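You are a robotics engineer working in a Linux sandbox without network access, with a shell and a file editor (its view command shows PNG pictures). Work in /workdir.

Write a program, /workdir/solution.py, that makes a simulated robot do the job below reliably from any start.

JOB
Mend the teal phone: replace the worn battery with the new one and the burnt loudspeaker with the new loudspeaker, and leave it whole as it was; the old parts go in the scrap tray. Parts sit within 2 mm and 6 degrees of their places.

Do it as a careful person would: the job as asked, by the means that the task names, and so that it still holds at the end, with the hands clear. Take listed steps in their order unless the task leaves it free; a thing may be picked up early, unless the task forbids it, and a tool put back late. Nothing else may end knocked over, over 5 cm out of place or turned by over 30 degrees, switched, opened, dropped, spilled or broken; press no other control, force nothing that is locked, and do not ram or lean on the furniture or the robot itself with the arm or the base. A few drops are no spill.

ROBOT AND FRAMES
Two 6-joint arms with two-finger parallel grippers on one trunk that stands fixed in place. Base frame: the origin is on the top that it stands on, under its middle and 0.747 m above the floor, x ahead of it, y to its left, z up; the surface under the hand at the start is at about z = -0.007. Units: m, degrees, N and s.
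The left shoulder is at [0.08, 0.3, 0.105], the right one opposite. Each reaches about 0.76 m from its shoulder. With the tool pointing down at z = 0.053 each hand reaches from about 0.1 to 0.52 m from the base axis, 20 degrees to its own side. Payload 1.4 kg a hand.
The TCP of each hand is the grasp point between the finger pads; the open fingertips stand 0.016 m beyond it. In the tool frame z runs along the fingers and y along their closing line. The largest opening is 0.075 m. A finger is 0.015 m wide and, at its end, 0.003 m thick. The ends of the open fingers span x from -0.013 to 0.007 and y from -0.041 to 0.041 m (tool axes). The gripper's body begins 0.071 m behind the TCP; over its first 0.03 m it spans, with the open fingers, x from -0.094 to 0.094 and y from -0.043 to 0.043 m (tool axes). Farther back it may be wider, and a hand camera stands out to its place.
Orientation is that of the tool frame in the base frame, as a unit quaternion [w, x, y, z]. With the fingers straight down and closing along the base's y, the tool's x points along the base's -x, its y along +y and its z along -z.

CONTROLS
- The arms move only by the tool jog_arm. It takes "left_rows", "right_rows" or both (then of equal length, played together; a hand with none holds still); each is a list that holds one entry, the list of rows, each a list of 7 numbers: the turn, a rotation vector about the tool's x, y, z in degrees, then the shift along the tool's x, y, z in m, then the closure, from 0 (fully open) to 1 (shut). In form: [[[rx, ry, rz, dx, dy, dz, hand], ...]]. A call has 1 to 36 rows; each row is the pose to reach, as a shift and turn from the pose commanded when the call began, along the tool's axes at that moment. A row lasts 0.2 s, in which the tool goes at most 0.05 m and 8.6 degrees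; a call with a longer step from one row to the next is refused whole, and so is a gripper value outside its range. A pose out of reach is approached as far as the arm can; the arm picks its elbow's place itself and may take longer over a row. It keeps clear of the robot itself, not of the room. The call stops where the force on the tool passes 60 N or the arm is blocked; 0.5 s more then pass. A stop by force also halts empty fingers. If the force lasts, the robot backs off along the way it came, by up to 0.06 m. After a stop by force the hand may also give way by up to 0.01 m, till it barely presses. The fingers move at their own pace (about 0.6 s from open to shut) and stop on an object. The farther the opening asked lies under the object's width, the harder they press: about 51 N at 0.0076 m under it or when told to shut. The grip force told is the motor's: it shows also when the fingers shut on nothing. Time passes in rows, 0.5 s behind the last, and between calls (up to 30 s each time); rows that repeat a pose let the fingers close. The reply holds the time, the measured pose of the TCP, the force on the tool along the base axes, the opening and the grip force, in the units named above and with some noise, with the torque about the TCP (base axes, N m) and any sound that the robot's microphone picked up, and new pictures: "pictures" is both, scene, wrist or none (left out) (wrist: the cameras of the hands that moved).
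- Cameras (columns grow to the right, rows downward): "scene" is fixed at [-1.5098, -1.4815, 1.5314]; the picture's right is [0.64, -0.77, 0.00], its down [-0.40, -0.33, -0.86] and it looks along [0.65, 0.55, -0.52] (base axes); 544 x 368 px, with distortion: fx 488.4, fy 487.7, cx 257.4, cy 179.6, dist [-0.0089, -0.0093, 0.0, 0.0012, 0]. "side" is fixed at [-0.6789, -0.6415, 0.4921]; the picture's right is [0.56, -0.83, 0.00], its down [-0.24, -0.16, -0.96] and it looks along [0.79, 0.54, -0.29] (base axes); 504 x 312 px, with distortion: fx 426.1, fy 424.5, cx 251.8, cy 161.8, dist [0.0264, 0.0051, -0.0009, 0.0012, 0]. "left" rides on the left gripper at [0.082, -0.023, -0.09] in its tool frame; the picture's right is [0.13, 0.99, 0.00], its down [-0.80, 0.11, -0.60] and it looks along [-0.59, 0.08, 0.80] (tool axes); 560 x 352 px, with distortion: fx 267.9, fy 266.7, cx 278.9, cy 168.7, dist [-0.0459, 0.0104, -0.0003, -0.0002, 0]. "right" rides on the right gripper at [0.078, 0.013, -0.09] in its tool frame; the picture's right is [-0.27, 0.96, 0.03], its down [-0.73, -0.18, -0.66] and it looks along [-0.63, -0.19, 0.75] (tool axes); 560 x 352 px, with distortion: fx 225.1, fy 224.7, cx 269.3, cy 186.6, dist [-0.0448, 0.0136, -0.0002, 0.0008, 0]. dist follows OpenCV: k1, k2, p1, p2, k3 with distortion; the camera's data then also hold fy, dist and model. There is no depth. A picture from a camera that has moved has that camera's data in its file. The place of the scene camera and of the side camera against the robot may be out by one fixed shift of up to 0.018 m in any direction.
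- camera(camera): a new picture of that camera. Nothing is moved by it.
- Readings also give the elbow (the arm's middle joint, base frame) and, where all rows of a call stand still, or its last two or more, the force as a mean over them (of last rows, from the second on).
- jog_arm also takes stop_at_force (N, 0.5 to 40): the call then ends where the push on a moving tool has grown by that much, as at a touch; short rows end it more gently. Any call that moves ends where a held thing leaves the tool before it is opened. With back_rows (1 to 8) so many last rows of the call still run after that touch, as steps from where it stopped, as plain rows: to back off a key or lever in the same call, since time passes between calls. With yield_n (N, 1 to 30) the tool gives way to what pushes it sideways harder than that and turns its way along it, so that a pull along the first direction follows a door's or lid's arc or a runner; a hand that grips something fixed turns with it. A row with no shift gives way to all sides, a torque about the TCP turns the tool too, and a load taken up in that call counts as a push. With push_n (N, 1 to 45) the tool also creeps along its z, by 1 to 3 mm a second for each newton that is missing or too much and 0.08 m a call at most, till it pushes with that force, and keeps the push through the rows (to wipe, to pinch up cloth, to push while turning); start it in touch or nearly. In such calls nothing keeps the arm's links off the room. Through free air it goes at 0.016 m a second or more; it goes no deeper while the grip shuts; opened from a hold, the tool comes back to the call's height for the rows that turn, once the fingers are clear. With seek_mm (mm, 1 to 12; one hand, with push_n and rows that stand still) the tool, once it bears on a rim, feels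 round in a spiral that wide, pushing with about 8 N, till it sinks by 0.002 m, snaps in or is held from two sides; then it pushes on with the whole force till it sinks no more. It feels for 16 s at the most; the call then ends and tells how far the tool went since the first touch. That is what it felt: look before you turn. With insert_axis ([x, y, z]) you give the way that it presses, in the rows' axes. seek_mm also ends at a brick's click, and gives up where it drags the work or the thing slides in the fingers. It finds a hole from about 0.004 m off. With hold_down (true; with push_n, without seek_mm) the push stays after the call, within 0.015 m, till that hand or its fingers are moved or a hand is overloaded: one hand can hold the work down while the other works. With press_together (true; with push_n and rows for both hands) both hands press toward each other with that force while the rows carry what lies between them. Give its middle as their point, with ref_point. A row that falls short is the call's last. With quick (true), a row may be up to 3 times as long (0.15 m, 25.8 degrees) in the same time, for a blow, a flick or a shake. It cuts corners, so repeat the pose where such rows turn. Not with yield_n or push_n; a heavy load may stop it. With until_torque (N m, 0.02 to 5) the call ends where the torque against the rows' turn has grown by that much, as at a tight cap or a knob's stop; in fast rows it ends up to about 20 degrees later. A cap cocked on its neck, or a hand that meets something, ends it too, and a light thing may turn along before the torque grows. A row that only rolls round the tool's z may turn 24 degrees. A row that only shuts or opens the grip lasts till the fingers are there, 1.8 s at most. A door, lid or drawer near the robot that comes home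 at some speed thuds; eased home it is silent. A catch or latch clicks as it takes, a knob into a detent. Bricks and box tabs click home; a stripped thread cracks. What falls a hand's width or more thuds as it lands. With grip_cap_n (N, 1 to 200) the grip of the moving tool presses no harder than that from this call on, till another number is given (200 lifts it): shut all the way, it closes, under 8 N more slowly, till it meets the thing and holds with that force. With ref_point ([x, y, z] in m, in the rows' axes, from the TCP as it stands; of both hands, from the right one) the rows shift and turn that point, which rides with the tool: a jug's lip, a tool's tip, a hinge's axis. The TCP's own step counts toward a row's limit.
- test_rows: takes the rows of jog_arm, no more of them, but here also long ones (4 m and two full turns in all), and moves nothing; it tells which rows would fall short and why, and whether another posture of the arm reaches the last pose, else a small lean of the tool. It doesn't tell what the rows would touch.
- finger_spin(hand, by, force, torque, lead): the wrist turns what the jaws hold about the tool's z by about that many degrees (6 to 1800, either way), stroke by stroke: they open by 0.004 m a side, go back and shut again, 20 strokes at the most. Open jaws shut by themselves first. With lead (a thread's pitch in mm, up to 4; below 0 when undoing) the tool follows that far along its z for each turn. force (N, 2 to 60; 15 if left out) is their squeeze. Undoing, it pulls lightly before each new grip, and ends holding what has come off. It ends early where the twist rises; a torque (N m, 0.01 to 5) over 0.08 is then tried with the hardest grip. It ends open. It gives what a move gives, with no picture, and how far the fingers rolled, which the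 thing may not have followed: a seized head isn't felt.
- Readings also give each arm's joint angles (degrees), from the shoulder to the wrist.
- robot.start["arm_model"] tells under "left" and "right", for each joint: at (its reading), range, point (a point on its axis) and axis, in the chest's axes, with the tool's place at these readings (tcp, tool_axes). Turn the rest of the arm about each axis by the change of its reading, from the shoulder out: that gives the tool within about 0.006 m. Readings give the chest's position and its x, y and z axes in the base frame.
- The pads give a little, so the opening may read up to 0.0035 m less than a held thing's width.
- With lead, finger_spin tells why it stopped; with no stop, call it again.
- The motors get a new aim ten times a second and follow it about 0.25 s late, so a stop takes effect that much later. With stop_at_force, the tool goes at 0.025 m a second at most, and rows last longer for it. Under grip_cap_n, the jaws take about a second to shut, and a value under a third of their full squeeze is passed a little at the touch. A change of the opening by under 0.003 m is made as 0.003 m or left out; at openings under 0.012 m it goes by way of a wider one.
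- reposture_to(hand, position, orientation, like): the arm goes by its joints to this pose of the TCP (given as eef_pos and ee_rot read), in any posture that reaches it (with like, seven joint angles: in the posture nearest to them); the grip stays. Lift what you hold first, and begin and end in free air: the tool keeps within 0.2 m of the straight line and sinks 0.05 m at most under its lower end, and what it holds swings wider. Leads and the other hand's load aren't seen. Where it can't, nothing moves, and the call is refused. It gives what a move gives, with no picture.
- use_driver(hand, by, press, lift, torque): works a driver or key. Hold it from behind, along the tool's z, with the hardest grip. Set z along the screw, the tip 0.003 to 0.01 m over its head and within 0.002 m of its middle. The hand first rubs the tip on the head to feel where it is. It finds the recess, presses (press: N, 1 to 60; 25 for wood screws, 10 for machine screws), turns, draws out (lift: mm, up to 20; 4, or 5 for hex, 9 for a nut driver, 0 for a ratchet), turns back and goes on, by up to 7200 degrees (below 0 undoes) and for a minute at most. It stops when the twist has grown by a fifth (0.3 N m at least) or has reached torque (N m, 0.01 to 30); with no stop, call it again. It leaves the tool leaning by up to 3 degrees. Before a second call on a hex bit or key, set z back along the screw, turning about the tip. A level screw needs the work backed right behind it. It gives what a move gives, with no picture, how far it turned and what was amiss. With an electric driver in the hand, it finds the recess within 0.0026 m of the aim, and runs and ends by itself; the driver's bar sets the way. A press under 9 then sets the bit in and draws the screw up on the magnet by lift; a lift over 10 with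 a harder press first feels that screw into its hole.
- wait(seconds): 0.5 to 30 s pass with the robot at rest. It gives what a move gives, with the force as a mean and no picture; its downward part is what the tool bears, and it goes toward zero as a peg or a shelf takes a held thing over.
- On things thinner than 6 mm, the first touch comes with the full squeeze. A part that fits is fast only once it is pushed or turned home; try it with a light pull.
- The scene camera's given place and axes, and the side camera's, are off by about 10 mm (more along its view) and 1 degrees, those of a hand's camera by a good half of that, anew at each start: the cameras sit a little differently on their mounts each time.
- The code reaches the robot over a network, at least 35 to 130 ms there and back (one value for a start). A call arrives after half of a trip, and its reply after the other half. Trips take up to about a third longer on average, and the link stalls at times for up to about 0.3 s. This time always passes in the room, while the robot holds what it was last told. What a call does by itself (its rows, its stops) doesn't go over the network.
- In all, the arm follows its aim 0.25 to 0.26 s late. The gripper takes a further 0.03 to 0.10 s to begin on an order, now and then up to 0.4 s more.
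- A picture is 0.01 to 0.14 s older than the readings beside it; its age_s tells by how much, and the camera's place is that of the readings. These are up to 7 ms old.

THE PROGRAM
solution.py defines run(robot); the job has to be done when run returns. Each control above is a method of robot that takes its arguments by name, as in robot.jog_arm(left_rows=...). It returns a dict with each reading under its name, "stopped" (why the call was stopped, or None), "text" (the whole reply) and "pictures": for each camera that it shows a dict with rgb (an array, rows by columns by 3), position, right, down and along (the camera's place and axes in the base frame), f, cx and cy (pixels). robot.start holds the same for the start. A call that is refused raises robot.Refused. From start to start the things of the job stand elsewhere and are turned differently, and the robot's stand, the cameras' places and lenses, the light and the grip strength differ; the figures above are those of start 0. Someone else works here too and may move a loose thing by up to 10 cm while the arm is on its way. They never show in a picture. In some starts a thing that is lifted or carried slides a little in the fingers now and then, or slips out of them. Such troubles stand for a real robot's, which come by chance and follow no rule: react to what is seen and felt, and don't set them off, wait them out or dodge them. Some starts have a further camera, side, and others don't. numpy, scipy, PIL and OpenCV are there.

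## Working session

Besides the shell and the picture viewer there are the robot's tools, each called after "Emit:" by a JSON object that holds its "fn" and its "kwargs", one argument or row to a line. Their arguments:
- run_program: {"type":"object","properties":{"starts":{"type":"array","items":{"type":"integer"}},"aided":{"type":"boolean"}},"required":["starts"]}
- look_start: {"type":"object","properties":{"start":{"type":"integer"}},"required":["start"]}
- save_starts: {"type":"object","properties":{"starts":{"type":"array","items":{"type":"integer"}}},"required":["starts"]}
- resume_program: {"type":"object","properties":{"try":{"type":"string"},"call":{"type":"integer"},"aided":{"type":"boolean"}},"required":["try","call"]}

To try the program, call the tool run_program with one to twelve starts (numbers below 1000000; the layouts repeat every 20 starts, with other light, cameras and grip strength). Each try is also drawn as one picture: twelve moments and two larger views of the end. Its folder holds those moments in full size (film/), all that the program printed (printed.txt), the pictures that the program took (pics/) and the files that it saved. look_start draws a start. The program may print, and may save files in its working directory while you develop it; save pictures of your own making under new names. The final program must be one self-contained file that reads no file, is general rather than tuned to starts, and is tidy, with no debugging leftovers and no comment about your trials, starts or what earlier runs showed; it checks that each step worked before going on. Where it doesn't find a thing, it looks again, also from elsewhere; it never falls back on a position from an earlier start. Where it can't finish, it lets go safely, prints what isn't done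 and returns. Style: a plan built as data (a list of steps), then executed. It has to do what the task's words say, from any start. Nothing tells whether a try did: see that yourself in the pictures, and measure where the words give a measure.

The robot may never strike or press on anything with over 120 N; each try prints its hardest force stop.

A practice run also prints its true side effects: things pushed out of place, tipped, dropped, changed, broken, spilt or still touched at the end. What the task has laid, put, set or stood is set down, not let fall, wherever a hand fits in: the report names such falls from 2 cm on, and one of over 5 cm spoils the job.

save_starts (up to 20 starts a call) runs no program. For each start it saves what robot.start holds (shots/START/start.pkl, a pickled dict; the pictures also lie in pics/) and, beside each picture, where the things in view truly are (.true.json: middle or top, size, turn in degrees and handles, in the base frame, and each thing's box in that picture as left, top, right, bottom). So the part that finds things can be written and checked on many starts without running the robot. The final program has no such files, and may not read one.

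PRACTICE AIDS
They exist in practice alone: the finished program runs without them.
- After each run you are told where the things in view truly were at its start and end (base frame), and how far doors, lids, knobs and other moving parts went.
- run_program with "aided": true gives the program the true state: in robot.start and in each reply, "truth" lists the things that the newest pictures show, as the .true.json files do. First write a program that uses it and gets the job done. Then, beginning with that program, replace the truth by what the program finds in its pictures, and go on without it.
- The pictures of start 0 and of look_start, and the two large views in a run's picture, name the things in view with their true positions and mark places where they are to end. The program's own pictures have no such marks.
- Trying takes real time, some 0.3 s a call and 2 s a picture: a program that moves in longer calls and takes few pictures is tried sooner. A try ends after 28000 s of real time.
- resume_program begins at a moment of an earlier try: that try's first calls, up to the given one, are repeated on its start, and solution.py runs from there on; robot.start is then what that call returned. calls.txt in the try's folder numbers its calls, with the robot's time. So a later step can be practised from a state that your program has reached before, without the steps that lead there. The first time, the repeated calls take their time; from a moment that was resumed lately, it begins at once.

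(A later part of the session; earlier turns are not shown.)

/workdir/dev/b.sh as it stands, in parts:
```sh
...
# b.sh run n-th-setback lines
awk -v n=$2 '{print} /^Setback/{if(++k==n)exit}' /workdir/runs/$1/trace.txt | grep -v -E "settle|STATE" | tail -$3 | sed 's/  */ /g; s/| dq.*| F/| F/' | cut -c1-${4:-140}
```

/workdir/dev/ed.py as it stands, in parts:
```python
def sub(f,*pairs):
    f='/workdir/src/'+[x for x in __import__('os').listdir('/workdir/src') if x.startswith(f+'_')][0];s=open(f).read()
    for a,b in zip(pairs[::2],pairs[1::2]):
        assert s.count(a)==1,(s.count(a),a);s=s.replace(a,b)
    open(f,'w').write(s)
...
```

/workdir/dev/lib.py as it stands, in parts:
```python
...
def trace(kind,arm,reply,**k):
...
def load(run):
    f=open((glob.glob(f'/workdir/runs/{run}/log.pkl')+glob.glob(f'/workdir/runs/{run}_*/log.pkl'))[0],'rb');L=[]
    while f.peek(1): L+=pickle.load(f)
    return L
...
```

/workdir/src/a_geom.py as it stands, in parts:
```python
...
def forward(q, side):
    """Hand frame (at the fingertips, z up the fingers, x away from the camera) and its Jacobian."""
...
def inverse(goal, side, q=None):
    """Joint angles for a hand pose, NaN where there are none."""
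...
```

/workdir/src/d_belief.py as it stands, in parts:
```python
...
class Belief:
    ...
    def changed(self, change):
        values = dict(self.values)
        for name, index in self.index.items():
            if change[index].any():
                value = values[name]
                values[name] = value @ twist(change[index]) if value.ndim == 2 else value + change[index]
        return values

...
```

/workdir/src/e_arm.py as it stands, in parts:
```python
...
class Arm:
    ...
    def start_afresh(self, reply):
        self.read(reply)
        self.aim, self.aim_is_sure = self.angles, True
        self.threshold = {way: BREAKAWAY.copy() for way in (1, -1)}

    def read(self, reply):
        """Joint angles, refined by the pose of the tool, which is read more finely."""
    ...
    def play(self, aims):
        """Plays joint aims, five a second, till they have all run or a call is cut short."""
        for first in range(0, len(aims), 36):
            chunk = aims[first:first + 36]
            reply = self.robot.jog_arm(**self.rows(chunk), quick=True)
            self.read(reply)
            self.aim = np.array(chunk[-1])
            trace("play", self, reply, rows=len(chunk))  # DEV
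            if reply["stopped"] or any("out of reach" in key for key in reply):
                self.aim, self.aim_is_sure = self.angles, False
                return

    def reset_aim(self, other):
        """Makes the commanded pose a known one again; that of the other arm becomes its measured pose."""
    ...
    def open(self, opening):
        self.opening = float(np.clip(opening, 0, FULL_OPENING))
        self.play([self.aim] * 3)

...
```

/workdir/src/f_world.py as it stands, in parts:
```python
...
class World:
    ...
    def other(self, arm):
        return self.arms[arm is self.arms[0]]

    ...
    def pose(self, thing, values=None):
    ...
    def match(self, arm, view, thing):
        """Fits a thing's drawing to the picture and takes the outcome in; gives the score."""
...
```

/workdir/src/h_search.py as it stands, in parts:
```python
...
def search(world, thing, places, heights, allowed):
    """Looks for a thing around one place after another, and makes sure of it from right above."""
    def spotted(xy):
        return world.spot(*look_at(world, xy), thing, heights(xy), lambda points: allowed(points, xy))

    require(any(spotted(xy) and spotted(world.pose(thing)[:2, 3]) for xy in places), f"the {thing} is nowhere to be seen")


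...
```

```bash
cd /workdir/dev; cat > q12.py <<'E'
from lib import *
for run in sys.argv[1:]:
    L=[e for e in load(run) if e['kind'] in('play','reset')];new=run[:3]>='038'
    S={'left':1,'right':-1};T=lambda n,q:forward(q,S[n])[0];oth={'left':'right','right':'left'}
    H=[(0,0),(1,0),(0,1),(1,1)]
    off={h:{n:np.eye(4) for n in S} for h in H};aim={};q={};seg={n:[] for n in S};ev={n:'' for n in S}
    def rep(n):
        if len(seg[n])>8 and ev[n]:
            a=np.array(seg[n]).mean(0);print(run,n,ev[n],len(seg[n]),' '.join('%s:%.2f'%(h,norm(x[[0,3,4,5]]*[2,1,1,1])) for h,x in zip(H,a)))
        seg[n]=[]
    for e in L:
        n=e['arm'];o=oth[n];aim[n]=e['aim'];q[n]=e['q']
        if e['kind']=='reset':
            if not e['o']['sure']: continue
            rep(n);rep(o);ev[n]='';ev[o]+=' R%d'%e['call']
            for h in H:
                off[h][n]=np.eye(4);real=T(o,q[o]) if h[1] else off[h][o]@T(o,aim[o]);off[h][o]=real@inv(T(o,q[o] if new else aim[o]))
            if new: aim[o]=q[o]
        elif e['o']['stopped'] or any('out of reach' in k for k in e['o']):
            rep(n);rep(o);ev[o]+=' %s%d'%('S' if e['o']['stopped'] else 'O',e['call']);aim[n]=q[n]
            for h in H:
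                off[h][n]=np.eye(4)
                if h[0]: off[h][o]=T(o,q[o])@inv(T(o,aim[o]))
        elif 'used' not in e and abs(e['q']-e['aim']).max()<2.5:
            seg[n].append([np.nan_to_num(e['q']-SAG-inverse(off[h][n]@T(n,e['aim']),S[n],e['aim'])) for h in H])
    rep('left');rep('right')
E
python3 q12.py 033_start10{0,1,2,3,4,5,8} 035_start1{03,04,08,11,12,13,17,18} 037_start129 040_start129 040_start134 041_start152 041_start157 041_start161 042_start154 042_start156
```

```text
Traceback (most recent call last):
  File "/workdir/dev/q12.py", line 14, in <module>
    if not e['o']['sure']: continue
           ~~~~~~^^^^^^^^
KeyError: 'sure'
```

```bash
cd /workdir/dev; sed -i "s/e\['o'\]\['sure'\]/e['o'].get('sure',1)/" q12.py
python3 q12.py 033_start10{0,1,2,3,4,5,8} 035_start1{03,04,08,11,12,13,17,18} 037_start129 040_start129 040_start134 041_start152 041_start157 041_start161 042_start154 042_start156
```

```text
033_start100 left  S212 R213 17 (0, 0):0.13 (1, 0):0.75 (0, 1):0.75 (1, 1):0.75
033_start101 right  S131 R132 38 (0, 0):0.14 (1, 0):1.95 (0, 1):1.95 (1, 1):1.95
033_start101 right  S131 R132 S269 R270 37 (0, 0):0.31 (1, 0):1.34 (0, 1):1.34 (1, 1):1.34
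033_start102 left  S175 R176 66 (0, 0):0.33 (1, 0):0.95 (0, 1):0.95 (1, 1):0.95
033_start103 right  S128 R129 33 (0, 0):0.20 (1, 0):0.70 (0, 1):0.70 (1, 1):0.70
033_start103 right  S128 R129 S226 R227 16 (0, 0):0.25 (1, 0):0.97 (0, 1):0.97 (1, 1):0.97
033_start104 right  S85 R86 14 (0, 0):0.01 (1, 0):0.83 (0, 1):0.83 (1, 1):0.83
033_start105 right  S118 R119 33 (0, 0):0.06 (1, 0):0.61 (0, 1):0.61 (1, 1):0.61
033_start108 right  O118 R119 O125 33 (0, 0):0.07 (1, 0):0.83 (0, 1):0.83 (1, 1):0.83
035_start103 right  S260 R267 S332 R339 12 (0, 0):0.01 (1, 0):0.13 (0, 1):0.10 (1, 1):0.10
035_start104 right  S114 R121 26 (0, 0):0.27 (1, 0):1.58 (0, 1):0.44 (1, 1):0.44
035_start104 left  S210 R217 9 (0, 0):0.18 (1, 0):0.81 (0, 1):0.37 (1, 1):0.37
035_start108 right  S114 R121 S143 R150 32 (0, 0):0.25 (1, 0):0.38 (0, 1):0.36 (1, 1):0.36
035_start111 right  S154 R161 20 (0, 0):0.15 (1, 0):1.53 (0, 1):0.27 (1, 1):0.27
035_start111 right  S285 R292 14 (0, 0):0.04 (1, 0):0.97 (0, 1):0.13 (1, 1):0.13
035_start112 right  S88 R94 12 (0, 0):0.10 (1, 0):0.97 (0, 1):0.97 (1, 1):0.97
035_start112 right  S290 R297 24 (0, 0):0.15 (1, 0):1.06 (0, 1):0.31 (1, 1):0.31
035_start113 left  S89 R95 9 (0, 0):0.16 (1, 0):0.75 (0, 1):0.75 (1, 1):0.75
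035_start113 right  S239 R246 46 (0, 0):0.21 (1, 0):0.78 (0, 1):0.14 (1, 1):0.14
035_start117 left  S172 R178 S230 R237 30 (0, 0):0.26 (1, 0):0.52 (0, 1):0.37 (1, 1):0.37
035_start117 right  S409 R416 33 (0, 0):0.32 (1, 0):0.68 (0, 1):0.35 (1, 1):0.35
035_start118 left  S204 R211 25 (0, 0):0.39 (1, 0):0.69 (0, 1):0.51 (1, 1):0.51
037_start129 right  S44 9 (0, 0):0.76 (1, 0):0.17 (0, 1):0.76 (1, 1):0.17
037_start129 right  S44 R64 S85 R86 33 (0, 0):0.68 (1, 0):0.32 (0, 1):0.32 (1, 1):0.32
037_start129 right  S44 R64 S85 R86 S190 52 (0, 0):1.27 (1, 0):1.09 (0, 1):0.58 (1, 1):1.09
040_start129 left  R293 24 (0, 0):0.42 (1, 0):0.42 (0, 1):0.30 (1, 1):0.30
040_start134 left  S246 R253 44 (0, 0):0.87 (1, 0):0.48 (0, 1):0.30 (1, 1):0.30
041_start152 left  R216 64 (0, 0):0.46 (1, 0):0.46 (0, 1):0.32 (1, 1):0.32
042_start154 right  O239 R245 S268 R275 15 (0, 0):0.65 (1, 0):0.42 (0, 1):0.26 (1, 1):0.26
042_start156 left  R417 18 (0, 0):0.40 (1, 0):0.40 (0, 1):0.22 (1, 1):0.22
```

```bash
cd /workdir/runs; sed -n '130,133p' 033_start101/calls.txt; sed -n '113,122p' 035_start104/calls.txt | tr '\n' ';'; echo; grep -E "stopped|reset|out of reach" 037_start129/trace.txt | sed 's/  */ /g' | cut -c1-260 | head -12; grep -n "aim_is_sure\|start_afresh\|reset_aim" ../src/*
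```

```text
130 222.4 s jog_arm
131 223.9 s jog_arm
132 224.7 s reposture_to
133 225.9 s jog_arm
113 185.2 s jog_arm;114 186.8 s jog_arm;115 187.9 s jog_arm;116 189.3 s jog_arm;117 190.9 s jog_arm;118 192.1 s jog_arm;119 193.7 s jog_arm;120 198.5 s jog_arm;121 199.3 s reposture_to;122 202.8 s jog_arm;
 #44 play l n10 t70 p 200.9 408.5 134.7 | dq 6.4 0.3 0.1 0.6 0.4 -0.9 | F -0.7 -0.2 -0.5 | gap 75.0 {'stopped': 'stopped in row 8 (left hand): the arm was blocked (forearm on something outside); the commanded pose is now the measured one', 'the left forearm le
Setback: the left arm was stopped on its way
 #64 reset l n0 t0 p 239.7 -96.3 105.0 | dq 0.0 0.3 0.1 0.0 0.1 -0.0 | F 0.7 -0.6 -0.4 | gap 75.0 {'sure': True}
 #85 play l n18 t142 p 197.6 406.9 139.3 | dq 5.3 -1.2 0.4 1.4 0.0 1.4 | F -2.0 -0.9 -1.1 | gap 75.0 {'stopped': 'stopped in row 17 (left hand): the arm was blocked; the commanded pose is now the measured one', 'the left forearm leant on something, up to 25 N'
 #86 reset l n0 t0 p 197.3 407.0 139.7 | dq -0.1 0.2 0.1 0.1 0.0 0.0 | F 0.0 0.1 0.9 | gap 75.0 {'sure': True}
 #190 play l n17 t318 p 219.4 411.6 131.4 | dq 8.4 1.5 -0.6 -2.0 0.6 0.6 | F -0.6 -0.2 0.2 | gap 65.0 {'stopped': 'stopped in row 15 (left hand): the arm was blocked; the commanded pose is now the measured one', 'the left forearm leant on something, up to 15 N
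Setback: the left arm was stopped on its way
 #576 reset l n0 t0 p 219.7 27.9 86.2 | dq 0.1 0.3 0.1 -0.1 0.1 0.1 | F -0.7 -0.1 0.1 | gap 75.0 {'sure': True}
 #582 play l n17 t964 p 202.9 409.8 132.7 | dq 5.8 -0.2 0.3 0.1 0.8 1.3 | F -1.2 0.1 -0.4 | gap 75.0 {'stopped': 'stopped in row 16 (left hand): the arm was blocked; the commanded pose is now the measured one', 'the left forearm leant on something, up to 20 N'
 #583 reset l n0 t0 p 202.5 410.2 133.1 | dq -0.1 0.3 0.0 0.1 0.0 0.0 | F 1.2 -0.6 -0.3 | gap 75.0 {'sure': True}
 #615 play l n17 t1069 p 196.2 410.3 134.7 | dq 4.7 -0.8 0.4 1.1 1.0 0.9 | F -0.5 -0.1 -0.3 | gap 75.0 {'stopped': 'stopped in row 16 (left hand): the arm was blocked; the commanded pose is now the measured one', 'the left forearm leant on something, up to 16 
 #616 reset l n0 t0 p 195.9 410.7 134.9 | dq -0.0 0.3 0.1 0.0 0.1 0.0 | F 1.0 0.7 1.1 | gap 75.0 {'sure': True}
../src/e_arm.py:22:        self.start_afresh(robot.start)
../src/e_arm.py:24:    def start_afresh(self, reply):
../src/e_arm.py:26:        self.aim, self.aim_is_sure = self.angles, True
../src/e_arm.py:74:                self.aim, self.aim_is_sure = self.angles, False
../src/e_arm.py:77:    def reset_aim(self, other):
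../src/e_arm.py:85:            self.start_afresh(reply)
../src/e_arm.py:86:            other.start_afresh(reply)
../src/e_arm.py:88:        trace("reset", self, {"sure": self.aim_is_sure})  # DEV
../src/g_motion.py:86:    if not (arm.aim_is_sure and world.other(arm).aim_is_sure):
../src/g_motion.py:87:        arm.reset_aim(world.other(arm))
../src/j_plan.py:32:        held, arm.aim_is_sure = world.held.get(arm.name), False
```

```bash
cd /workdir/dev; cat ed.py; python3 - <<'E'
from ed import *
sub('e','''    def reset_aim(self, other):
        """Makes the commanded pose a known one again; that of the other arm becomes its measured pose."""
        aim = np.clip(self.angles - SAG, JOINT_LOW, JOINT_HIGH)
''','''    def reset_aim(self):
        """Makes the commanded pose a known one again, which a stop of either arm has changed."""
        aim, self.aim_is_sure = np.clip(self.angles - SAG, JOINT_LOW, JOINT_HIGH), False
''','''            other.start_afresh(reply)
''','')
sub('g','''    if not (arm.aim_is_sure and world.other(arm).aim_is_sure):
        arm.reset_aim(world.other(arm))
''','''    if not all(each.aim_is_sure for each in world.arms):
        for each in world.arms:
            each.reset_aim()
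''')
E
cd /workdir/runs/042_start156; grep -n "fit new speaker" trace.txt | head -30 | sed 's/  */ /g'; awk '/#243 /{p=1} p{print} /#256/{exit}' trace.txt | grep -v settle | sed 's/  */ /g; s/| dq.*| F/| F/' | cut -c1-150; cat ../../dev/o.py
```

```text
def sub(f,*pairs):
    f='/workdir/src/'+[x for x in __import__('os').listdir('/workdir/src') if x.startswith(f+'_')][0];s=open(f).read()
    for a,b in zip(pairs[::2],pairs[1::2]):
        assert s.count(a)==1,(s.count(a),a);s=s.replace(a,b)
    open(f,'w').write(s)
def func(f,name,new):
    import re
    f='/workdir/src/'+[x for x in __import__('os').listdir('/workdir/src') if x.startswith(f+'_')][0];s=open(f).read()
    m=re.search(r'^( *)def %s\(.*\n(?:\n*\1 .*\n)+'%name,s,re.M);assert m,name
    a,b=s[:m.start()],s[m.end():]
    if not new: a=a.rstrip('\n')+'\n'
    open(f,'w').write(a+new+b)
124: fit new speaker 0.67 -0.05 -1.41 -0.13 0.65 -4.95 -0.32 score 0.82 share 1.00
125: fit new speaker -0.80 -3.27 -1.11 0.26 -0.68 -4.63 -0.10 score 0.63 share 1.00
126: fit new speaker -10.97 -2.62 2.92 -0.12 -1.09 -4.91 -1.11 score 0.62 share 1.00
127: fit new speaker 11.30 -0.87 1.71 0.25 0.80 -4.77 -1.58 score 0.82 share 1.00
128: fit new speaker 12.13 -1.41 1.18 -1.23 0.56 33.85 -1.78 score 0.81 share 1.00
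129: fit new speaker -9.21 -1.02 3.24 1.75 -0.93 32.56 -1.03 score 0.63 share 1.00
132: fit new speaker 0.13 -0.05 -1.99 -0.52 0.21 4.92 -0.33 score 0.80 share 1.00
133: fit new speaker 0.50 -3.18 -1.26 0.18 -0.29 4.64 -0.25 score 0.61 share 1.00
134: fit new speaker -10.75 -4.45 2.45 -0.13 -0.60 -4.41 -1.38 score 0.60 share 1.00
135: fit new speaker 11.06 1.15 1.33 -0.23 0.49 -4.62 -1.55 score 0.80 share 1.00
136: fit new speaker 11.69 -1.83 0.76 -1.17 0.14 24.35 -1.30 score 0.80 share 1.00
137: fit new speaker -9.73 -0.72 2.19 1.07 -0.51 23.27 -0.99 score 0.61 share 1.00
521: fit new speaker 0.46 -0.76 0.25 0.71 0.04 -0.18 -0.52 score 0.73 share 1.00
524: fit new speaker 0.08 -0.09 0.27 0.48 -0.17 0.17 -0.10 score 0.81 share 0.47
529: fit new speaker -0.17 0.12 0.45 0.32 -0.02 -0.02 0.73 score 0.71 share 0.39
530: fit new speaker -0.22 0.32 0.76 0.14 0.08 -0.22 0.96 score 0.69 share 0.39
539: fit new speaker 0.38 1.39 0.28 -0.35 -0.69 -0.02 2.73 score 0.53 share 0.34
540: fit new speaker 0.32 1.98 0.77 0.28 -0.61 -0.64 1.26 score 0.52 share 0.35
545: fit new speaker -0.19 -0.25 0.06 -3.69 0.25 -0.42 3.43 score 0.58 share 0.93
546: fit new speaker -0.17 -0.95 0.12 0.71 -0.24 -0.56 0.13 score 0.66 share 0.92
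551: fit new speaker 0.05 1.28 0.85 -3.23 0.21 -0.04 3.64 score 0.48 share 0.89
552: fit new speaker -0.08 1.88 1.57 -3.70 0.43 -0.49 2.63 score 0.48 share 0.91
564: fit new speaker -0.10 0.73 0.29 -3.07 0.27 0.34 2.54 score 0.45 share 0.86
565: fit new speaker -0.12 1.16 0.85 -3.59 -0.03 1.44 1.76 score 0.46 share 0.87
570: fit new speaker -0.36 0.29 0.36 -1.52 -0.48 -0.04 2.51 score 0.49 share 0.55
571: fit new speaker -0.53 0.74 0.99 -1.78 -0.56 -0.77 1.92 score 0.50 share 0.55
584: fit new speaker -0.12 0.11 -1.06 -0.16 0.12 4.59 -0.14 score 0.79 share 1.00
585: fit new speaker 0.86 -3.29 -0.04 0.11 -0.57 3.80 0.00 score 0.63 share 1.00
586: fit new speaker -11.33 -3.90 4.01 -0.15 -0.94 -5.38 -1.10 score 0.62 share 1.00
587: fit new speaker 11.82 0.67 2.43 -0.02 0.34 -5.30 -1.38 score 0.78 share 1.00
 #243 picture left
 fit phone -0.14 0.52 -0.21 0.06 0.04 -0.01 -0.00 score 0.71 share 0.77
 fit new battery -0.18 -0.11 -0.05 0.40 -0.38 -0.29 -0.06 score 0.74 share 1.00
 LEFT new battery snap -0.13 0.20 -0.33 0.51 0.47 -0.29
STATE {'new speaker': '237.6 230.5 8.6 -0.1 0.5 -15.1', 'upper cover': '241.6 434.4 -1.8 0.4 0.9 43.9', 'phone': '301.9 64.2 33.0 -0.0 0.1 12.1', 'low
STEP install ['new speaker'] call 243 cpu 32
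 #244 play l n11 t398 p 245.1 225.5 53.1 | F -1.1 -0.5 -0.1 | gap 26.9 
 #245 picture left
 fit new speaker 0.46 -0.76 0.25 0.71 0.04 -0.18 -0.52 score 0.73 share 1.00
 #246 play l n7 t400 p 243.5 225.1 16.9 | F -0.2 0.3 0.1 | gap 3.7 
 #247 picture left
 fit new speaker 0.08 -0.09 0.27 0.48 -0.17 0.17 -0.10 score 0.81 share 0.47
 #248 play l n6 t402 p 244.3 224.3 11.5 | F 0.4 -0.4 -0.6 | gap 3.7 
 #249 picture left
 fit new speaker -0.17 0.12 0.45 0.32 -0.02 -0.02 0.73 score 0.71 share 0.39
 fit new speaker -0.22 0.32 0.76 0.14 0.08 -0.22 0.96 score 0.69 share 0.39
 ALIGN -0.27 -0.37 -0.43 -0.18 -0.15 0.15
 #250 play l n9 t405 p 245.2 223.9 9.7 | F -0.1 -0.7 1.4 | gap 3.7 
 PUSH -2 0.84 -0.40 -1.80 -0.23 -0.09 0.17 
 #251 play l n9 t407 p 243.5 223.5 6.9 | F 0.0 0.5 3.9 | gap 3.7 
 PUSH -6 -0.75 -0.89 -4.61 -0.28 0.46 0.10 
 #252 play l n9 t410 p 243.3 223.1 6.7 | F 0.0 0.6 6.7 | gap 3.7 
 PUSH -9 -0.99 -1.33 -4.84 -0.30 0.47 -0.00 
 #253 picture left
 fit new speaker 0.38 1.39 0.28 -0.35 -0.69 -0.02 2.73 score 0.53 share 0.34
 fit new speaker 0.32 1.98 0.77 0.28 -0.61 -0.64 1.26 score 0.52 share 0.35
 FELT ['new speaker'] 0.88 1.64 1.00 -0.15 -0.86 0.18 0.9569444671499361
 #254 play l n6 t412 p 245.1 224.6 15.9 | F 0.8 0.2 0.6 | gap 3.7 
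 #255 play l n5 t413 p 242.5 226.1 15.3 | F 0.9 0.4 -0.2 | gap 16.7 
 #256 picture left
# o.py cols scale run:call:thing,thing ...   overlays of fits
from lib import *
ims=[]
for a in sys.argv[3:]:
    run,cs,things=a.split(':');P=[e for e in load(run) if e['kind']=='picture']
    for c in map(int,cs.split(',')):
        e=min(P,key=lambda e:abs(e['call']-c));w=restore(e['world']);arm=[a for a in w.arms if a.name==e['arm']][0];v=View(e['o']['pictures'][e['arm']])
        for t in things.split(','):
            t=[k for k in['phone',*SEATS] if t==k or t==''.join(x[0] for x in k.split())][0]
            print(run,e['call'],end='');w.match(arm,v,t);im=overlay(v,1);im=overlay(v,min(float(sys.argv[2]),900/im.shape[1],600/im.shape[0]));im=np.ascontiguousarray(im)
            cv2.putText(im,f"{run} #{e['call']} {t}",(3,12),0,.4,(0,255,255));ims.append(im)
tile(ims,int(sys.argv[1]))
```

```bash
cd /workdir/src; cat f_world.py
```

```text
# ------------------------------------------------------------------------------------------- world

PLAY = np.array([0.22, 0.1, 0.1, 0.2, 0.2, 0.15])
FAIR_SCORE, GOOD_SCORE, SURE_SCORE = 0.32, 0.42, 0.58
CELL = 4
MAT, DARK, BRIGHT, RED = range(4)


class Bench:
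    """A map of what the bench shows from above: bare mat, dark things, bright things and the red tray."""

    def __init__(self, z):
        self.points = bench_points(CELL, z)
        self.votes = np.zeros(self.points.shape[:2] + (4,), np.float32)

    def kinds(self, view, camera, before):
        image, shown = view.colours_at(apply(inv(camera), self.points), before)
        mat = norm(image / (norm(image, axis=2, keepdims=True) + 1) - view.mat / norm(view.mat), axis=2) < 0.13
        red = image[..., 0] > 1.8 * image[..., 1:].max(2)
        bright = image.mean(2) > 0.65 * np.percentile(view.image.mean(2), 99)
        return np.eye(4)[np.select([mat, red, bright], [MAT, RED, BRIGHT], DARK)] * shown[..., None]

    def add(self, view, camera, before):
        distance = norm(self.points - camera[:3, 3], axis=2, keepdims=True)
        self.votes += self.kinds(view, camera, before) * (distance < 620) * (300 / distance) ** 4

    def share(self, kind):
        return self.votes[..., kind] / (self.votes.sum(2) + 1e-6)

    def at(self, grid, points):
        return nearest(grid, (points[..., :2] - self.points[0, 0, :2]) / CELL)

    def peaks(self, grid, count):
        grid, found = np.float32(grid), []
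        for _ in range(count):
            column, row = cv2.minMaxLoc(grid)[3]
            found.append(self.points[row, column, :2].astype(float))
            cv2.circle(grid, (column, row), 80 // CELL, -1, -1)
        return found


def depth_in(mask):
    """How far each cell of the map lies inside a mask."""
    return CELL * cv2.distanceTransform(np.uint8(mask), cv2.DIST_L2, 5)


class World:
    """What is known of the things and the hands, kept up by the hand cameras."""

    def __init__(self, robot):
        self.robot, self.belief = robot, Belief()
        self.arms = [Arm(robot, "left"), Arm(robot, "right")]
        self.seated = ["worn battery", "burnt speaker", "upper cover", "lower cover", "shell"]
        self.loose, self.held, self.failed_routes = set(), {}, []
        self.last_angles = {arm.name: arm.angles for arm in self.arms}
        self.belief.define("scale", lambda _: np.zeros(1), [2.6])
        self.belief.define("table", lambda _: np.array([-6.0]), [5])
        self.bench, self.tray = Bench(self.table + 10), None
        self.open_ground, self.past_edge = (np.eye(4), -np.inf, np.inf), None
        for arm in self.arms:
            picture = robot.start["pictures"][arm.name]
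            camera = shift(*1000 * np.array(picture["position"]))
            camera[:3, :3] = Rotation.from_matrix(np.c_[picture["right"], picture["down"], picture["along"]]).as_matrix()
            self.belief.define(arm.name + " mount", lambda _: inv(forward(arm.angles, arm.side)[0]) @ camera,
                               [4, 4, 6, 0.4, 0.4, 0.4])
            self.belief.define(arm.name + " offset", lambda _: np.zeros(6), [1.2, 1.5, 2, 3, 2.5, 2.5])
            self.belief.define(arm.name + " play", lambda _: np.zeros(6), PLAY)

    @property
    def size(self):
        return 1 + self.belief.values["scale"][0] / 100

    @property
    def table(self):
        return self.belief.values["table"][0]

    def other(self, arm):
        return self.arms[arm is self.arms[0]]

    def offset(self, arm, values=None):
        values = values or self.belief.values
        return values[arm.name + " offset"] + values[arm.name + " play"]

    def hand(self, arm, values=None):
        return forward(arm.bent + self.offset(arm, values), arm.side)[0]

    def camera(self, arm, values=None):
        return self.hand(arm, values) @ (values or self.belief.values)[arm.name + " mount"]

    def seat(self, part, values=None):
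        values = values or self.belief.values
        return values["phone"] @ shift(*apply(zoom(values["scale"][0]), SEATS[part]))

    def pose(self, thing, values=None):
        values = values or self.belief.values
        if thing in self.seated:
            return self.seat(thing, values)
        for arm in self.arms:
            if self.held.get(arm.name) == thing:
                return self.hand(arm, values) @ values[thing]
        return values[thing]

    def along_hand(self, part, sigma):
        """An uncertainty along the axes of a hand, in the axes of the part that it holds."""
        return (np.reshape(sigma, (2, 3)) @ abs(self.belief.values[part][:3, :3])).ravel()

    def attach(self, arm, part):
        """Notes that the fingers have shut on a part, which sets it square between them."""
        def hold(values):
            x, _, z, _, pitch, _ = untwist(inv(self.hand(arm, values)) @ self.pose(part, values) @ inv(square))
            return twist([x, 0, z, 0, pitch, 0]) @ square

        square = turn("z", 90 * round(heading(inv(self.hand(arm)) @ self.pose(part)) / 90))
        self.belief.define(part, hold, np.zeros(6))
        self.belief.loosen(part, self.along_hand(part, [0.7, 0.2, 0.4, 0.7, 1.5, 0.5]))
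        self.forget(part)
        self.held[arm.name] = part

    def detach(self, part):
        """Notes that a part now lies loose about where it was held or seated."""
        self.belief.define(part, lambda values: self.pose(part, values), [1, 1, 1, 1.5, 1.5, 1.5])
        self.forget(part)
        self.loose.add(part)

    def fasten(self, part):
        self.forget(part)
        self.seated.append(part)

    def forget(self, part):
        self.seated = [other for other in self.seated if other != part]
        self.held = {name: other for name, other in self.held.items() if other != part}
        self.loose.discard(part)

    def faces(self, thing):
        if thing != "phone":
            return drawing(thing)
        parts = sorted(self.seated, key=lambda part: SEATS[part][2])
        return drawing("holder") + drawing("frame") + [
            face for part in parts for face in placed(drawing(part), shift(*SEATS[part]))]

    def picture(self, arm):
        """Takes a picture; the arm's play is known the less the farther it has moved since the last one."""
        kept = np.exp(-(abs(arm.angles - self.last_angles[arm.name]).max() + 3) / 40)
        self.belief.define(arm.name + " play", lambda values: kept * values[arm.name + " play"],
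                           PLAY * np.sqrt(1 - kept ** 2))
        self.last_angles[arm.name] = arm.angles
        reply = self.robot.camera(camera=arm.name)
        trace("picture", arm, reply, world=self)  # DEV
        return View(reply["pictures"][arm.name])

    def layers(self, arm, thing):
        """The faces behind a thing and before it, in camera axes."""
        to_camera, scale = inv(self.camera(arm)), zoom(self.belief.values["scale"][0])
        things = {thing, "phone", self.held.get(arm.name, thing), *self.loose}
        order = sorted(things, key=lambda name: self.pose(name)[2, 3] - 15 * (name == "phone"))
        drawn = [placed(self.faces(name), to_camera @ self.pose(name) @ scale) for name in order]
        drawn.append(placed(finger_faces(arm.gap), to_camera @ self.hand(arm)))
        return sum(drawn[:order.index(thing)], []), sum(drawn[order.index(thing) + 1:], [])

    def in_hand(self, arm):
        """The faces of the fingers and of what they hold, in camera axes."""
        values, part = self.belief.values, self.held.get(arm.name)
        faces = placed(drawing(part), values[part] @ zoom(values["scale"][0])) if part else []
        return placed(faces + finger_faces(arm.gap), inv(values[arm.name + " mount"]))

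    def see_fingers(self, arm, view):
        def seen(values):
            return np.r_[untwist(mount @ inv(values[arm.name + " mount"])), 0]

        mount, noise = self.belief.values[arm.name + " mount"], [0.2, 0.1, 0.2, 0.1, 0.1, 0.1, 0.01]
        found = fit(view, [], finger_faces(arm.gap), [], inv(mount), 0, self.belief.spread(seen, noise))
        trace("fit", arm, None, thing="fingers", fit=found)  # DEV
        if found.score > GOOD_SCORE:
            self.belief.update(seen, noise, found.change, found.covariance)
        return found.score > GOOD_SCORE

    def match(self, arm, view, thing):
        """Fits a thing's drawing to the picture and takes the outcome in; gives the score."""
        def seen(values):
            return np.r_[untwist(inv(self.camera(arm, values) @ pose) @ self.pose(thing, values)), values["scale"] - scale]

        pose, scale = inv(self.camera(arm)) @ self.pose(thing), self.belief.values["scale"][0]
        behind, before = self.layers(arm, thing)
        noise = np.r_[0.05, 0.05, 0.1, np.array([12, 12, 4, 25]) / radius("frame" if thing == "phone" else thing)]
        found = fit(view, behind, self.faces(thing), before, pose, scale, self.belief.spread(seen, noise))
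        trace("fit", arm, None, thing=thing, fit=found)  # DEV
        self.belief.update(seen, noise, found.change, found.covariance)
        return found.score * min(1, found.share / (0.03 if thing == "phone" else 0.35 if thing in self.held.values() else 0.55))

    def best_match(self, arm, view, thing, guesses, least, enough, margin):
        """Matches a thing after each guess (a change of the belief) and keeps the best outcome; gives its score or 0."""
        start, best, best_score = self.belief, self.belief, 0
        for guess in guesses:
            self.belief = deepcopy(start)
            guess()
            score = self.match(arm, view, thing)
            if score > max(least, best_score + margin):
                best, best_score = self.belief, score
            if score > enough:
                break
        self.belief = best
        return best_score

    def spot(self, arm, view, thing, heights, allowed):
        """Looks for a thing anywhere in a picture, with its top near one of the heights over the bench."""
        def suppose(place):
            def level(values):
                camera = self.camera(arm, values)
                ray, z = camera[:3, :3] @ seen[:3, 3], values["table"][0] + height * (1 + values["scale"][0] / 100)
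                return flat(*camera[:3, 3] + ray * (z - camera[2, 3]) / ray[2], heading(camera @ seen))

            seen, height = inv(self.camera(arm)) @ place, place[2, 3] - self.table
            return lambda: self.belief.define(thing, level, [8, 8, 0.4, 0.2, 0.2, 7] if thing == "phone" else [5, 5, 7, 2, 2, 7])

        name = thing if thing != "phone" else "shell" if "shell" in self.seated else "frame"
        places = [place @ turn("z", yaw) for height in heights for place in
                  likely_places(view, self.camera(arm), name, self.table + height, self.in_hand(arm), allowed)
                  for yaw in (0, 180)]
        return self.best_match(arm, view, thing, [suppose(place) for place in places], GOOD_SCORE, 1, 0)

    def see(self, arm, view, thing):
        """Follows a thing in a picture; where it matches badly, the thing or the arm may have shifted."""
        def loosened(amount):
            if thing == "phone":
                return lambda: self.belief.loosen(arm.name + " play", amount * PLAY)
            sigma = [1, 1, 0.3, 0.2, 0.2, 1] if thing in self.loose else self.along_hand(thing, [1, 0.1, 0.3, 0.2, 1.5, 0.3])
            return lambda: self.belief.loosen(thing, amount * np.array(sigma))

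        return self.best_match(arm, view, thing, [loosened(0.2), loosened(4)], FAIR_SCORE, SURE_SCORE, 0.06)

    def look(self, arm, *things):
        view = self.picture(arm)
        return all([self.see(arm, view, thing) for thing in things])
```

```bash
cd /workdir/dev; python3 o.py 2 3.5 042_start156:247,249,253,256,258,265:ns
```

```text
042_start156 247      fit new speaker     0.08  -0.09   0.28   0.48  -0.17   0.17  -0.11 score 0.81 share 0.47
042_start156 249      fit new speaker    -0.17   0.14   0.49   0.30   0.05  -0.01   0.75 score 0.70 share 0.39
042_start156 253      fit new speaker     0.39   1.33   0.26  -0.45  -0.71  -0.01   2.95 score 0.53 share 0.34
042_start156 256      fit new speaker    -0.19  -0.25   0.05  -3.70   0.24  -0.41   3.39 score 0.59 share 0.93
042_start156 258      fit new speaker     0.03   1.25   0.82  -3.27   0.30  -0.12   3.62 score 0.47 share 0.90
042_start156 265      fit new speaker    -0.34   0.30   0.27  -1.42  -0.53  -0.04   2.18 score 0.48 share 0.55
```

View /workdir/pics/m.png

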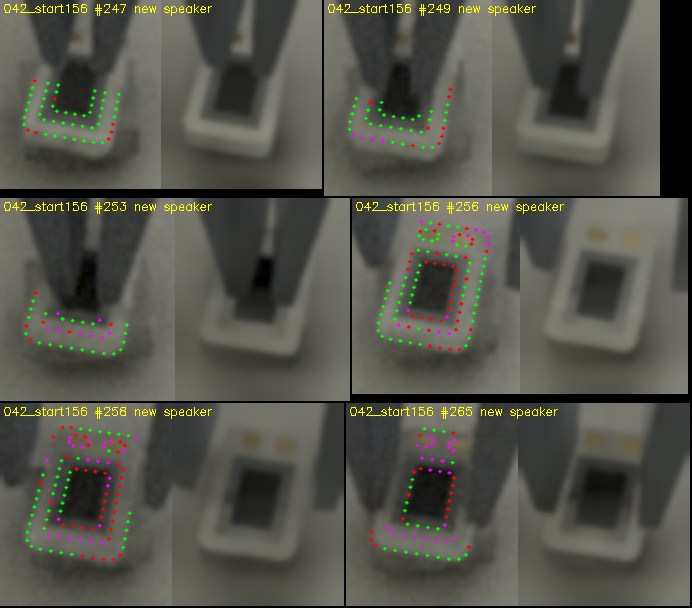

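```bash
cd /workdir/runs; python3 - <<'E'
import glob,re
rows=[]
for d in sorted(glob.glob('03[1-47]_*')+glob.glob('04*')):
    try: L=open(d+'/trace.txt').read().splitlines()
    except: continue
    on=False;S=[];new=False
    for l in L:
        if l.startswith("STEP"): on="install ['new speaker']" in l;S=[]
        if not on: continue
        if 'picture' in l: new=True
        if m:=re.search(r'fit new speaker(.*)score (\S+) share (\S+)',l):
            v=(float(m[2]),float(m[1].split()[-1]))
            if new: S.append(v)
            else: S[-1]=max(S[-1],v)
            new=False
        if 'FELT' in l: felt=l.split(']')[1].split()[:3]
        if 'GRIPPED' in l:
            rows.append((min(S)[0],d,' '.join('%.2f'%s[0] for s in S[-9:]),max(abs(s[1]) for s in S[-7:]),felt));S=[]
rows.sort()
print(len(rows))
for r in rows[:16]: print(*r)
print([r[0] for r in rows[16::6]])
E
```

```text
95
0.28 040_start137 0.70 0.63 0.43 0.28 0.56 0.46 0.47 0.53 1.25 ['-0.24', '1.74', '1.86']
0.33 033_start19 0.63 0.59 0.47 0.33 0.46 0.40 0.39 0.48 1.26 ['0.19', '-1.03', '-1.41']
0.37 037_start122 0.79 0.69 0.57 0.53 0.63 0.45 0.38 0.37 0.43 0.96 ['-0.55', '0.72', '-1.48']
0.37 041_start161 0.82 0.81 0.55 0.62 0.66 0.46 0.37 0.39 0.49 3.93 ['2.86', '-0.72', '1.16']
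0.4 040_start136 0.62 0.74 0.53 0.55 0.56 0.48 0.40 0.44 2.98 ['1.30', '1.63', '-1.41']
0.4 041_start157 0.74 0.62 0.42 0.54 0.50 0.40 0.46 0.49 2.49 ['-1.01', '1.74', '-0.11']
0.41 032_start17 0.66 0.67 0.41 0.52 0.60 0.49 0.47 0.57 1.04 ['-1.97', '2.27', '0.23']
0.41 032_start2 0.77 0.65 0.58 0.57 0.65 0.51 0.41 0.44 1.34 ['0.56', '0.41', '-2.36']
0.41 032_start21 0.77 0.78 0.45 0.47 0.44 0.41 0.43 0.52 2.88 ['1.07', '0.95', '-2.59']
0.42 032_start19 0.70 0.61 0.56 0.49 0.48 0.43 0.42 0.45 0.47 1.96 ['-0.49', '1.66', '-0.34']
0.42 042_start157 0.74 0.59 0.52 0.55 0.55 0.42 0.46 0.53 1.47 ['-1.68', '2.58', '0.25']
0.43 033_start102 0.73 0.72 0.61 0.62 0.67 0.55 0.49 0.43 1.85 ['-1.27', '0.86', '-1.94']
0.43 042_start162 0.71 0.65 0.56 0.53 0.65 0.55 0.43 0.46 2.98 ['-0.29', '0.03', '-1.18']
0.44 033_start105 0.65 0.72 0.53 0.49 0.48 0.53 0.47 0.44 0.46 1.12 ['-0.42', '0.09', '-1.65']
0.44 041_start159 0.79 0.72 0.56 0.61 0.55 0.65 0.44 0.50 0.50 1.28 ['-0.71', '0.79', '1.41']
0.45 031_start16 0.65 0.79 0.67 0.55 0.67 0.55 0.55 0.45 4.13 ['0.29', '2.38', '0.39']
[0.45, 0.46, 0.49, 0.5, 0.51, 0.53, 0.54, 0.55, 0.56, 0.6, 0.63, 0.64, 0.71, 0.75]
```

```bash
cd /workdir/src; sed -n '/^class Sketch/,/^def bench_points/p' c_vision.py; grep -n -i "speaker" b_model.py | cut -c1-330
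```

```text
class Sketch:
    """Faces (in camera axes, back to front) drawn as the camera would see them, around those sought."""

    def __init__(self, view, behind, sought, before, margin):
        self.view, self.faces = view, behind + sought + before
        outlines = [view.project(face.points) for face in self.faces]
        own = range(len(behind), len(behind) + len(sought))
        extent = np.vstack([outlines[i] for i in own])
        self.corner = np.clip(extent.min(0) - margin, 0, view.size - 8).astype(int)
        width, height = np.clip(extent.max(0) + margin, self.corner + 8, view.size).astype(int) - self.corner
        self.labels = np.zeros((height * FINE, width * FINE), np.uint8)
        for i, (face, uv) in enumerate(zip(self.faces, outlines)):
            polygon = np.rint(((uv - self.corner + 0.5) * FINE - 0.5) * 16).astype(np.int32)
            cv2.fillPoly(self.labels, [cv2.convexHull(polygon) if face.weight is None else polygon], i + 1, shift=4)
        self.real = view.image[self.corner[1]:, self.corner[0]:][:height, :width]
        self.coarse = self.labels[FINE // 2::FINE, FINE // 2::FINE]
        palette = np.zeros((256, 1, 3), np.uint8)
        palette[0] = np.median(self.real[self.coarse == self.coarse.min()], 0)
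        palette[1:len(self.faces) + 1, 0] = [face.colour for face in self.faces]
        self.image = np.float32(cv2.resize(cv2.LUT(cv2.merge([self.labels] * 3), palette), (width, height),
                                           interpolation=cv2.INTER_AREA))
        self.collect_edges(own, outlines)

    def collect_edges(self, own, outlines):
        """Keeps the points of the sought outlines that nothing hides, with their normals in the picture."""
        rows = []
        for i in own:
            points, _, weight = self.faces[i]
            if weight is not None and np.any(weight):
                along = np.roll(outlines[i], -1, 0) - outlines[i]
                length = norm(along, axis=1) + 1e-9
                rows.append(np.c_[(points + np.roll(points, -1, 0)) / 2, along[:, 1] / length, -along[:, 0] / length,
                                  weight * np.minimum(length / 4, 1), np.full(len(points), i + 1)])
        rows = np.vstack(rows)
        uv = self.view.project(rows[:, :3])
        front, around = (nearest(cv2.dilate(self.coarse, np.ones((n, n))), uv - self.corner) for n in (3, 7))
        in_sight = self.view.shows(uv) & (around <= own[-1] + 1)
        keep = in_sight & (front == rows[:, 6]) & (rows[:, 5] > 0.1)
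        self.points, self.normals, self.weights, self.uv = rows[keep, :3], rows[keep, 3:5], rows[keep, 5], uv[keep]
        self.share = rows[in_sight, 5].sum() / rows[:, 5].sum()
        self.ids = rows[keep, 6].astype(int) - 1 - own[0]  # DEV

    def agreement(self, moves, sigma):
        """How well the picture's edges match the drawn ones (at most 1) for each move of the edge points."""
        drawn = nearest(gradients(self.image, np.hypot(sigma, 0.8)), self.uv - self.corner).reshape(-1, 6)
        strength = norm(drawn, axis=1)
        (nx, ny), weights = self.normals.T, self.weights / (strength + 3)
        drawn = np.c_[strength * (nx * nx - ny * ny), strength * 2 * nx * ny, drawn] / 2
        seen = nearest(self.view.edges(sigma), self.uv + moves).reshape(len(moves), -1)
        return seen @ np.float32(drawn * weights[:, None]).ravel() / (weights @ strength + 1)

    def recoloured(self):
        """The drawing with each face in the shades that the picture has there."""
        image, covers = self.image.copy(), []
        for label in np.unique(self.coarse):
            left, top, w, h = cv2.boundingRect(cv2.dilate(np.uint8(self.coarse == label), np.ones((3, 3))))
            mask = np.uint8(self.labels[top * FINE:(top + h) * FINE, left * FINE:(left + w) * FINE] == label) * 240
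            cover = cv2.resize(mask, (w, h), interpolation=cv2.INTER_AREA) / np.float32(240)
            covers.append((np.s_[top:top + h, left:left + w], cv2.merge([cover] * 3)))
        for power in (3, 1, 1):
            rest = self.real - blur(image, 0.8)
            for box, cover in covers:
                trust = blur(cover, 0.8) ** power
                image[box] += cover * cv2.blur(rest[box] * trust, (15, 15)) / (cv2.blur(trust, (15, 15)) + 0.003)
        return blur(image, 0.8)

    def offsets(self, reach):
        """How far along its normal each edge lies from where it is drawn, and how sure that is."""
        def profile(image, uv, half):
            across = np.arange(-half, half + 0.1, 0.5)[:, None] * self.normals[:, None]
            values = sum(sample(image, (uv + k * self.normals[:, ::-1] * [1, -1])[:, None] + across) for k in (-1, 0, 1))
            return (values[:, 2:] - values[:, :-2]) / 3

        drawn = profile(self.recoloured(), self.uv - self.corner, 2.5)
        taper = np.hanning(drawn.shape[1] + 2)[1:-1]
        seen = np.lib.stride_tricks.sliding_window_view(profile(self.view.image, self.uv, 2.5 + reach), len(taper), 1)
        drawn = drawn.transpose(0, 2, 1)[:, None]
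        energy = (drawn ** 2 * taper).sum((2, 3))
        match = (seen * drawn * taper).sum((2, 3)) / np.sqrt(energy * ((seen ** 2 * taper).sum((2, 3)) + 0.2 * energy) + 1e-6)
        best, each = np.clip(match.argmax(1), 1, match.shape[1] - 2), np.arange(len(match))
        low, peak, high = (match[each, best + k] for k in (-1, 0, 1))
        offset = (best + np.clip(0.5 * (low - high) / np.minimum(low - 2 * peak + high, -1e-6), -1, 1)) / 2 - reach
        sure = np.clip(peak / 0.9, 0, 1) ** 4 * (peak >= np.maximum(low, high)) * energy[:, 0] / (energy[:, 0] + 100)
        return offset, sure * self.weights


Fit = namedtuple("Fit", "change covariance score share")


def fit(view, behind, faces, before, pose, scale, prior):
    """Finds the change of a thing's pose and scale, of covariance prior, that makes its faces match the picture."""
    def carry(change):
        return pose @ twist(change) @ zoom(scale + change[6])

    def draw(change, margin):
        sketch = Sketch(view, behind, placed(faces, carry(change)), before, margin)
        own = apply(inv(carry(change)), sketch.points)
        return sketch, slope(lambda d: view.project(apply(carry(change + d), own)), 7)

    change, root, limit = np.zeros(len(prior)), np.linalg.cholesky(prior), np.inf
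    nothing = Fit(change, prior, 0.0, 0.0)
    while limit > 2:
        sketch, J = draw(change, 12)
        if len(J) < 8:
            return nothing
        _, sizes, ways = np.linalg.svd(J.reshape(-1, len(change)) @ root / np.sqrt(len(J)), full_matrices=False)
        spans, step = np.minimum(3.5 * sizes, limit), 1.0
        while np.prod(2 * (spans // step) + 1) * len(J) > 1.5e6:
            step *= 1.26
        grid = np.stack(np.meshgrid(*[np.arange(-n, n + 1) * step / (size + 1e-9)
                                      for n, size in zip(spans // step, sizes)]), -1).reshape(-1, len(change))
        trials = grid @ ways @ root.T
        strain = (np.linalg.solve(root, (change + trials).T) ** 2).sum(0)
        scores = sketch.agreement(np.tensordot(trials, J, (1, 2)), max(1.0, round(0.7 * step, 1)))
        change, limit = change + trials[(scores - 0.004 * strain).argmax()], 1.5 * step
    stiffness = inv(prior)
    for reach in (3, 2, 1.5, 1.5):
        sketch, J = draw(change, 8)
        if len(J) < 8:
            return nothing
        offset, sure = sketch.offsets(reach)
        J, step = np.einsum("na,nak->nk", sketch.normals, J), np.zeros(len(change))
        for width in np.geomspace(reach, 0.5, 6):
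            weighted = J.T * sure / (1 + ((offset - J @ step) / width) ** 2) / 0.5 ** 2
            covariance = inv(weighted @ J + stiffness)
            step = covariance @ (weighted @ offset - stiffness @ change)
        change = change + step
    view.last = sketch, offset, sure, offset - J @ step  # DEV
    agreement = sketch.agreement((J @ step)[None, :, None] * sketch.normals, 1.0)[0]
    found = sure @ (abs(offset - J @ step) < 0.6) / (sketch.weights.sum() + 1)
    return Fit(change, covariance, (2 * agreement + found) / 3, sketch.share)


def bench_points(pitch, z):
51:    "burnt speaker": [
62:    "new speaker": [
71:         "worn battery": (-6.8, 0, -2.5), "burnt speaker": (-52.6, -11.5, -2.2),
72:         "new battery": (-6.8, 0, -2.5), "new speaker": (-52.6, -11.5, -2.2)}
73:HEIGHT = {"phone": 40.5, "shell": 8.2, "upper cover": 5, "lower cover": 5, "worn battery": 3.8, "burnt speaker": 4,
74:          "new battery": 3.8, "new speaker": 4}
```

```bash
cd /workdir/dev; sed -n 1,117p ../src/b_model.py | grep -n -A8 -E '"new speaker": \[|^SLABS|^def drawing|^def slab|^# ' | cut -c1-220; python3 - <<'E'
from lib import *
import re
out=[]
for run in ['040_start137','037_start122','041_start161','040_start136','042_start157','042_start162']:
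    on=False;C=[]
    for l in open(f'/workdir/runs/{run}/trace.txt'):
        if l.startswith("STEP"): on="install ['new speaker']" in l
        if on and (m:=re.match(r' *#(\d+) picture',l)): C.append(m[1])
        if on and 'GRIPPED' in l: break
    out.append(f"{run}:{C[0]},{C[-2]}:ns")
open('args','w').write(' '.join(out))
E
python3 o.py 4 2.6 $(cat args) >/dev/null
```

```text
1:# ---------------------------------------------------------------------------- drawings of the things
2-
3-Face = namedtuple("Face", "points colour weight")
4-
5:# Rounded slabs, back to front: x, y, length, width, corner radius, top, thickness, colour, edge weight.
6:SLABS = {
7-    "holder": [
8-        (0, 0, 163.3, 96, 7.4, -33.9, 6, (88, 93, 91), 1),
9-        (-70.9, 0, 4.4, 39.4, 0.1, -33.9, 0, (66, 70, 69), 0.3)],
10-    "frame": [
11-        (0, 0, 131, 61.3, 8.3, -8.2, 1.5, (38, 44, 44), 1),
12-        (0, 0, 127, 57.5, 6.5, -6.2, 2, (48, 53, 52), 0),
13-        (10.5, 0, 8.5, 34.5, 0.1, -6.2, 0, (28, 31, 31), 0.7),
14-        (-24.2, 0, 8.5, 34.5, 0.1, -6.2, 0, (28, 31, 31), 0.7),
--
62:    "new speaker": [
63-        (0, 0, 13.45, 21.4, 1.6, 0, 4, (158, 156, 146), 1),
64-        (0, 1.5, 9.15, 13.45, 0.1, 0, 0, (77, 76, 72), 1),
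65-        (0, 1.5, 5.85, 9.65, 0.1, 0, 0, (29, 29, 27), 1),
66-        (2.7, -8.35, 2.95, 1.95, 0.1, 0, 0, (80, 68, 38), 1),
67-        (-2.7, -8.35, 2.95, 1.95, 0.1, 0, 0, (80, 68, 38), 1)],
68-}
69-PATCHES = {"upper cover": [((115, 85, 65), [(3.7, -0.6), (0.2, 3), (-9.7, 1.9), (-12.7, -4.2), (-9.1, -10.3), (0, -10.9), (3.6, -7.3)])]}
70-SEATS = {"shell": (0, 0, 0), "upper cover": (42.5, 0, -1.25), "lower cover": (-52.6, 0, -1.25),
--
90:def slab_faces(x, y, length, width, radius, top, thickness, colour, weight):
91-    corners = []
92-    for quarter, (sx, sy) in enumerate([(1, 1), (-1, 1), (-1, -1), (1, -1)]):
93-        for a in np.linspace(quarter, quarter + 1, 2 + int(1.5 * np.sqrt(radius))) * np.pi / 2:
94-            corners.append([x + sx * (length / 2 - radius + 1e-3) + radius * np.cos(a),
95-                            y + sy * (width / 2 - radius + 1e-3) + radius * np.sin(a), top])
96-    rim, colour = subdivide(np.array(corners), np.clip(max(length, width) / 16, 1.5, 4)), np.float32(colour)
97-    wall = [Face(np.vstack([rim, rim - [0, 0, thickness]]), 0.5 * colour, None)] if thickness else []
98-    return wall + [Face(rim, colour, weight)]
--
102:def drawing(name):
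103-    return [face for slab in SLABS[name] for face in slab_faces(*slab)] + [
104-        Face(subdivide(np.pad(corners, [(0, 0), (0, 1)]), 2), np.float32(colour), 1) for colour, corners in PATCHES.get(name, [])]
105-
106-
107-def placed(faces, T):
108-    return [face._replace(points=apply(T, face.points)) for face in faces]
109-
110-
```

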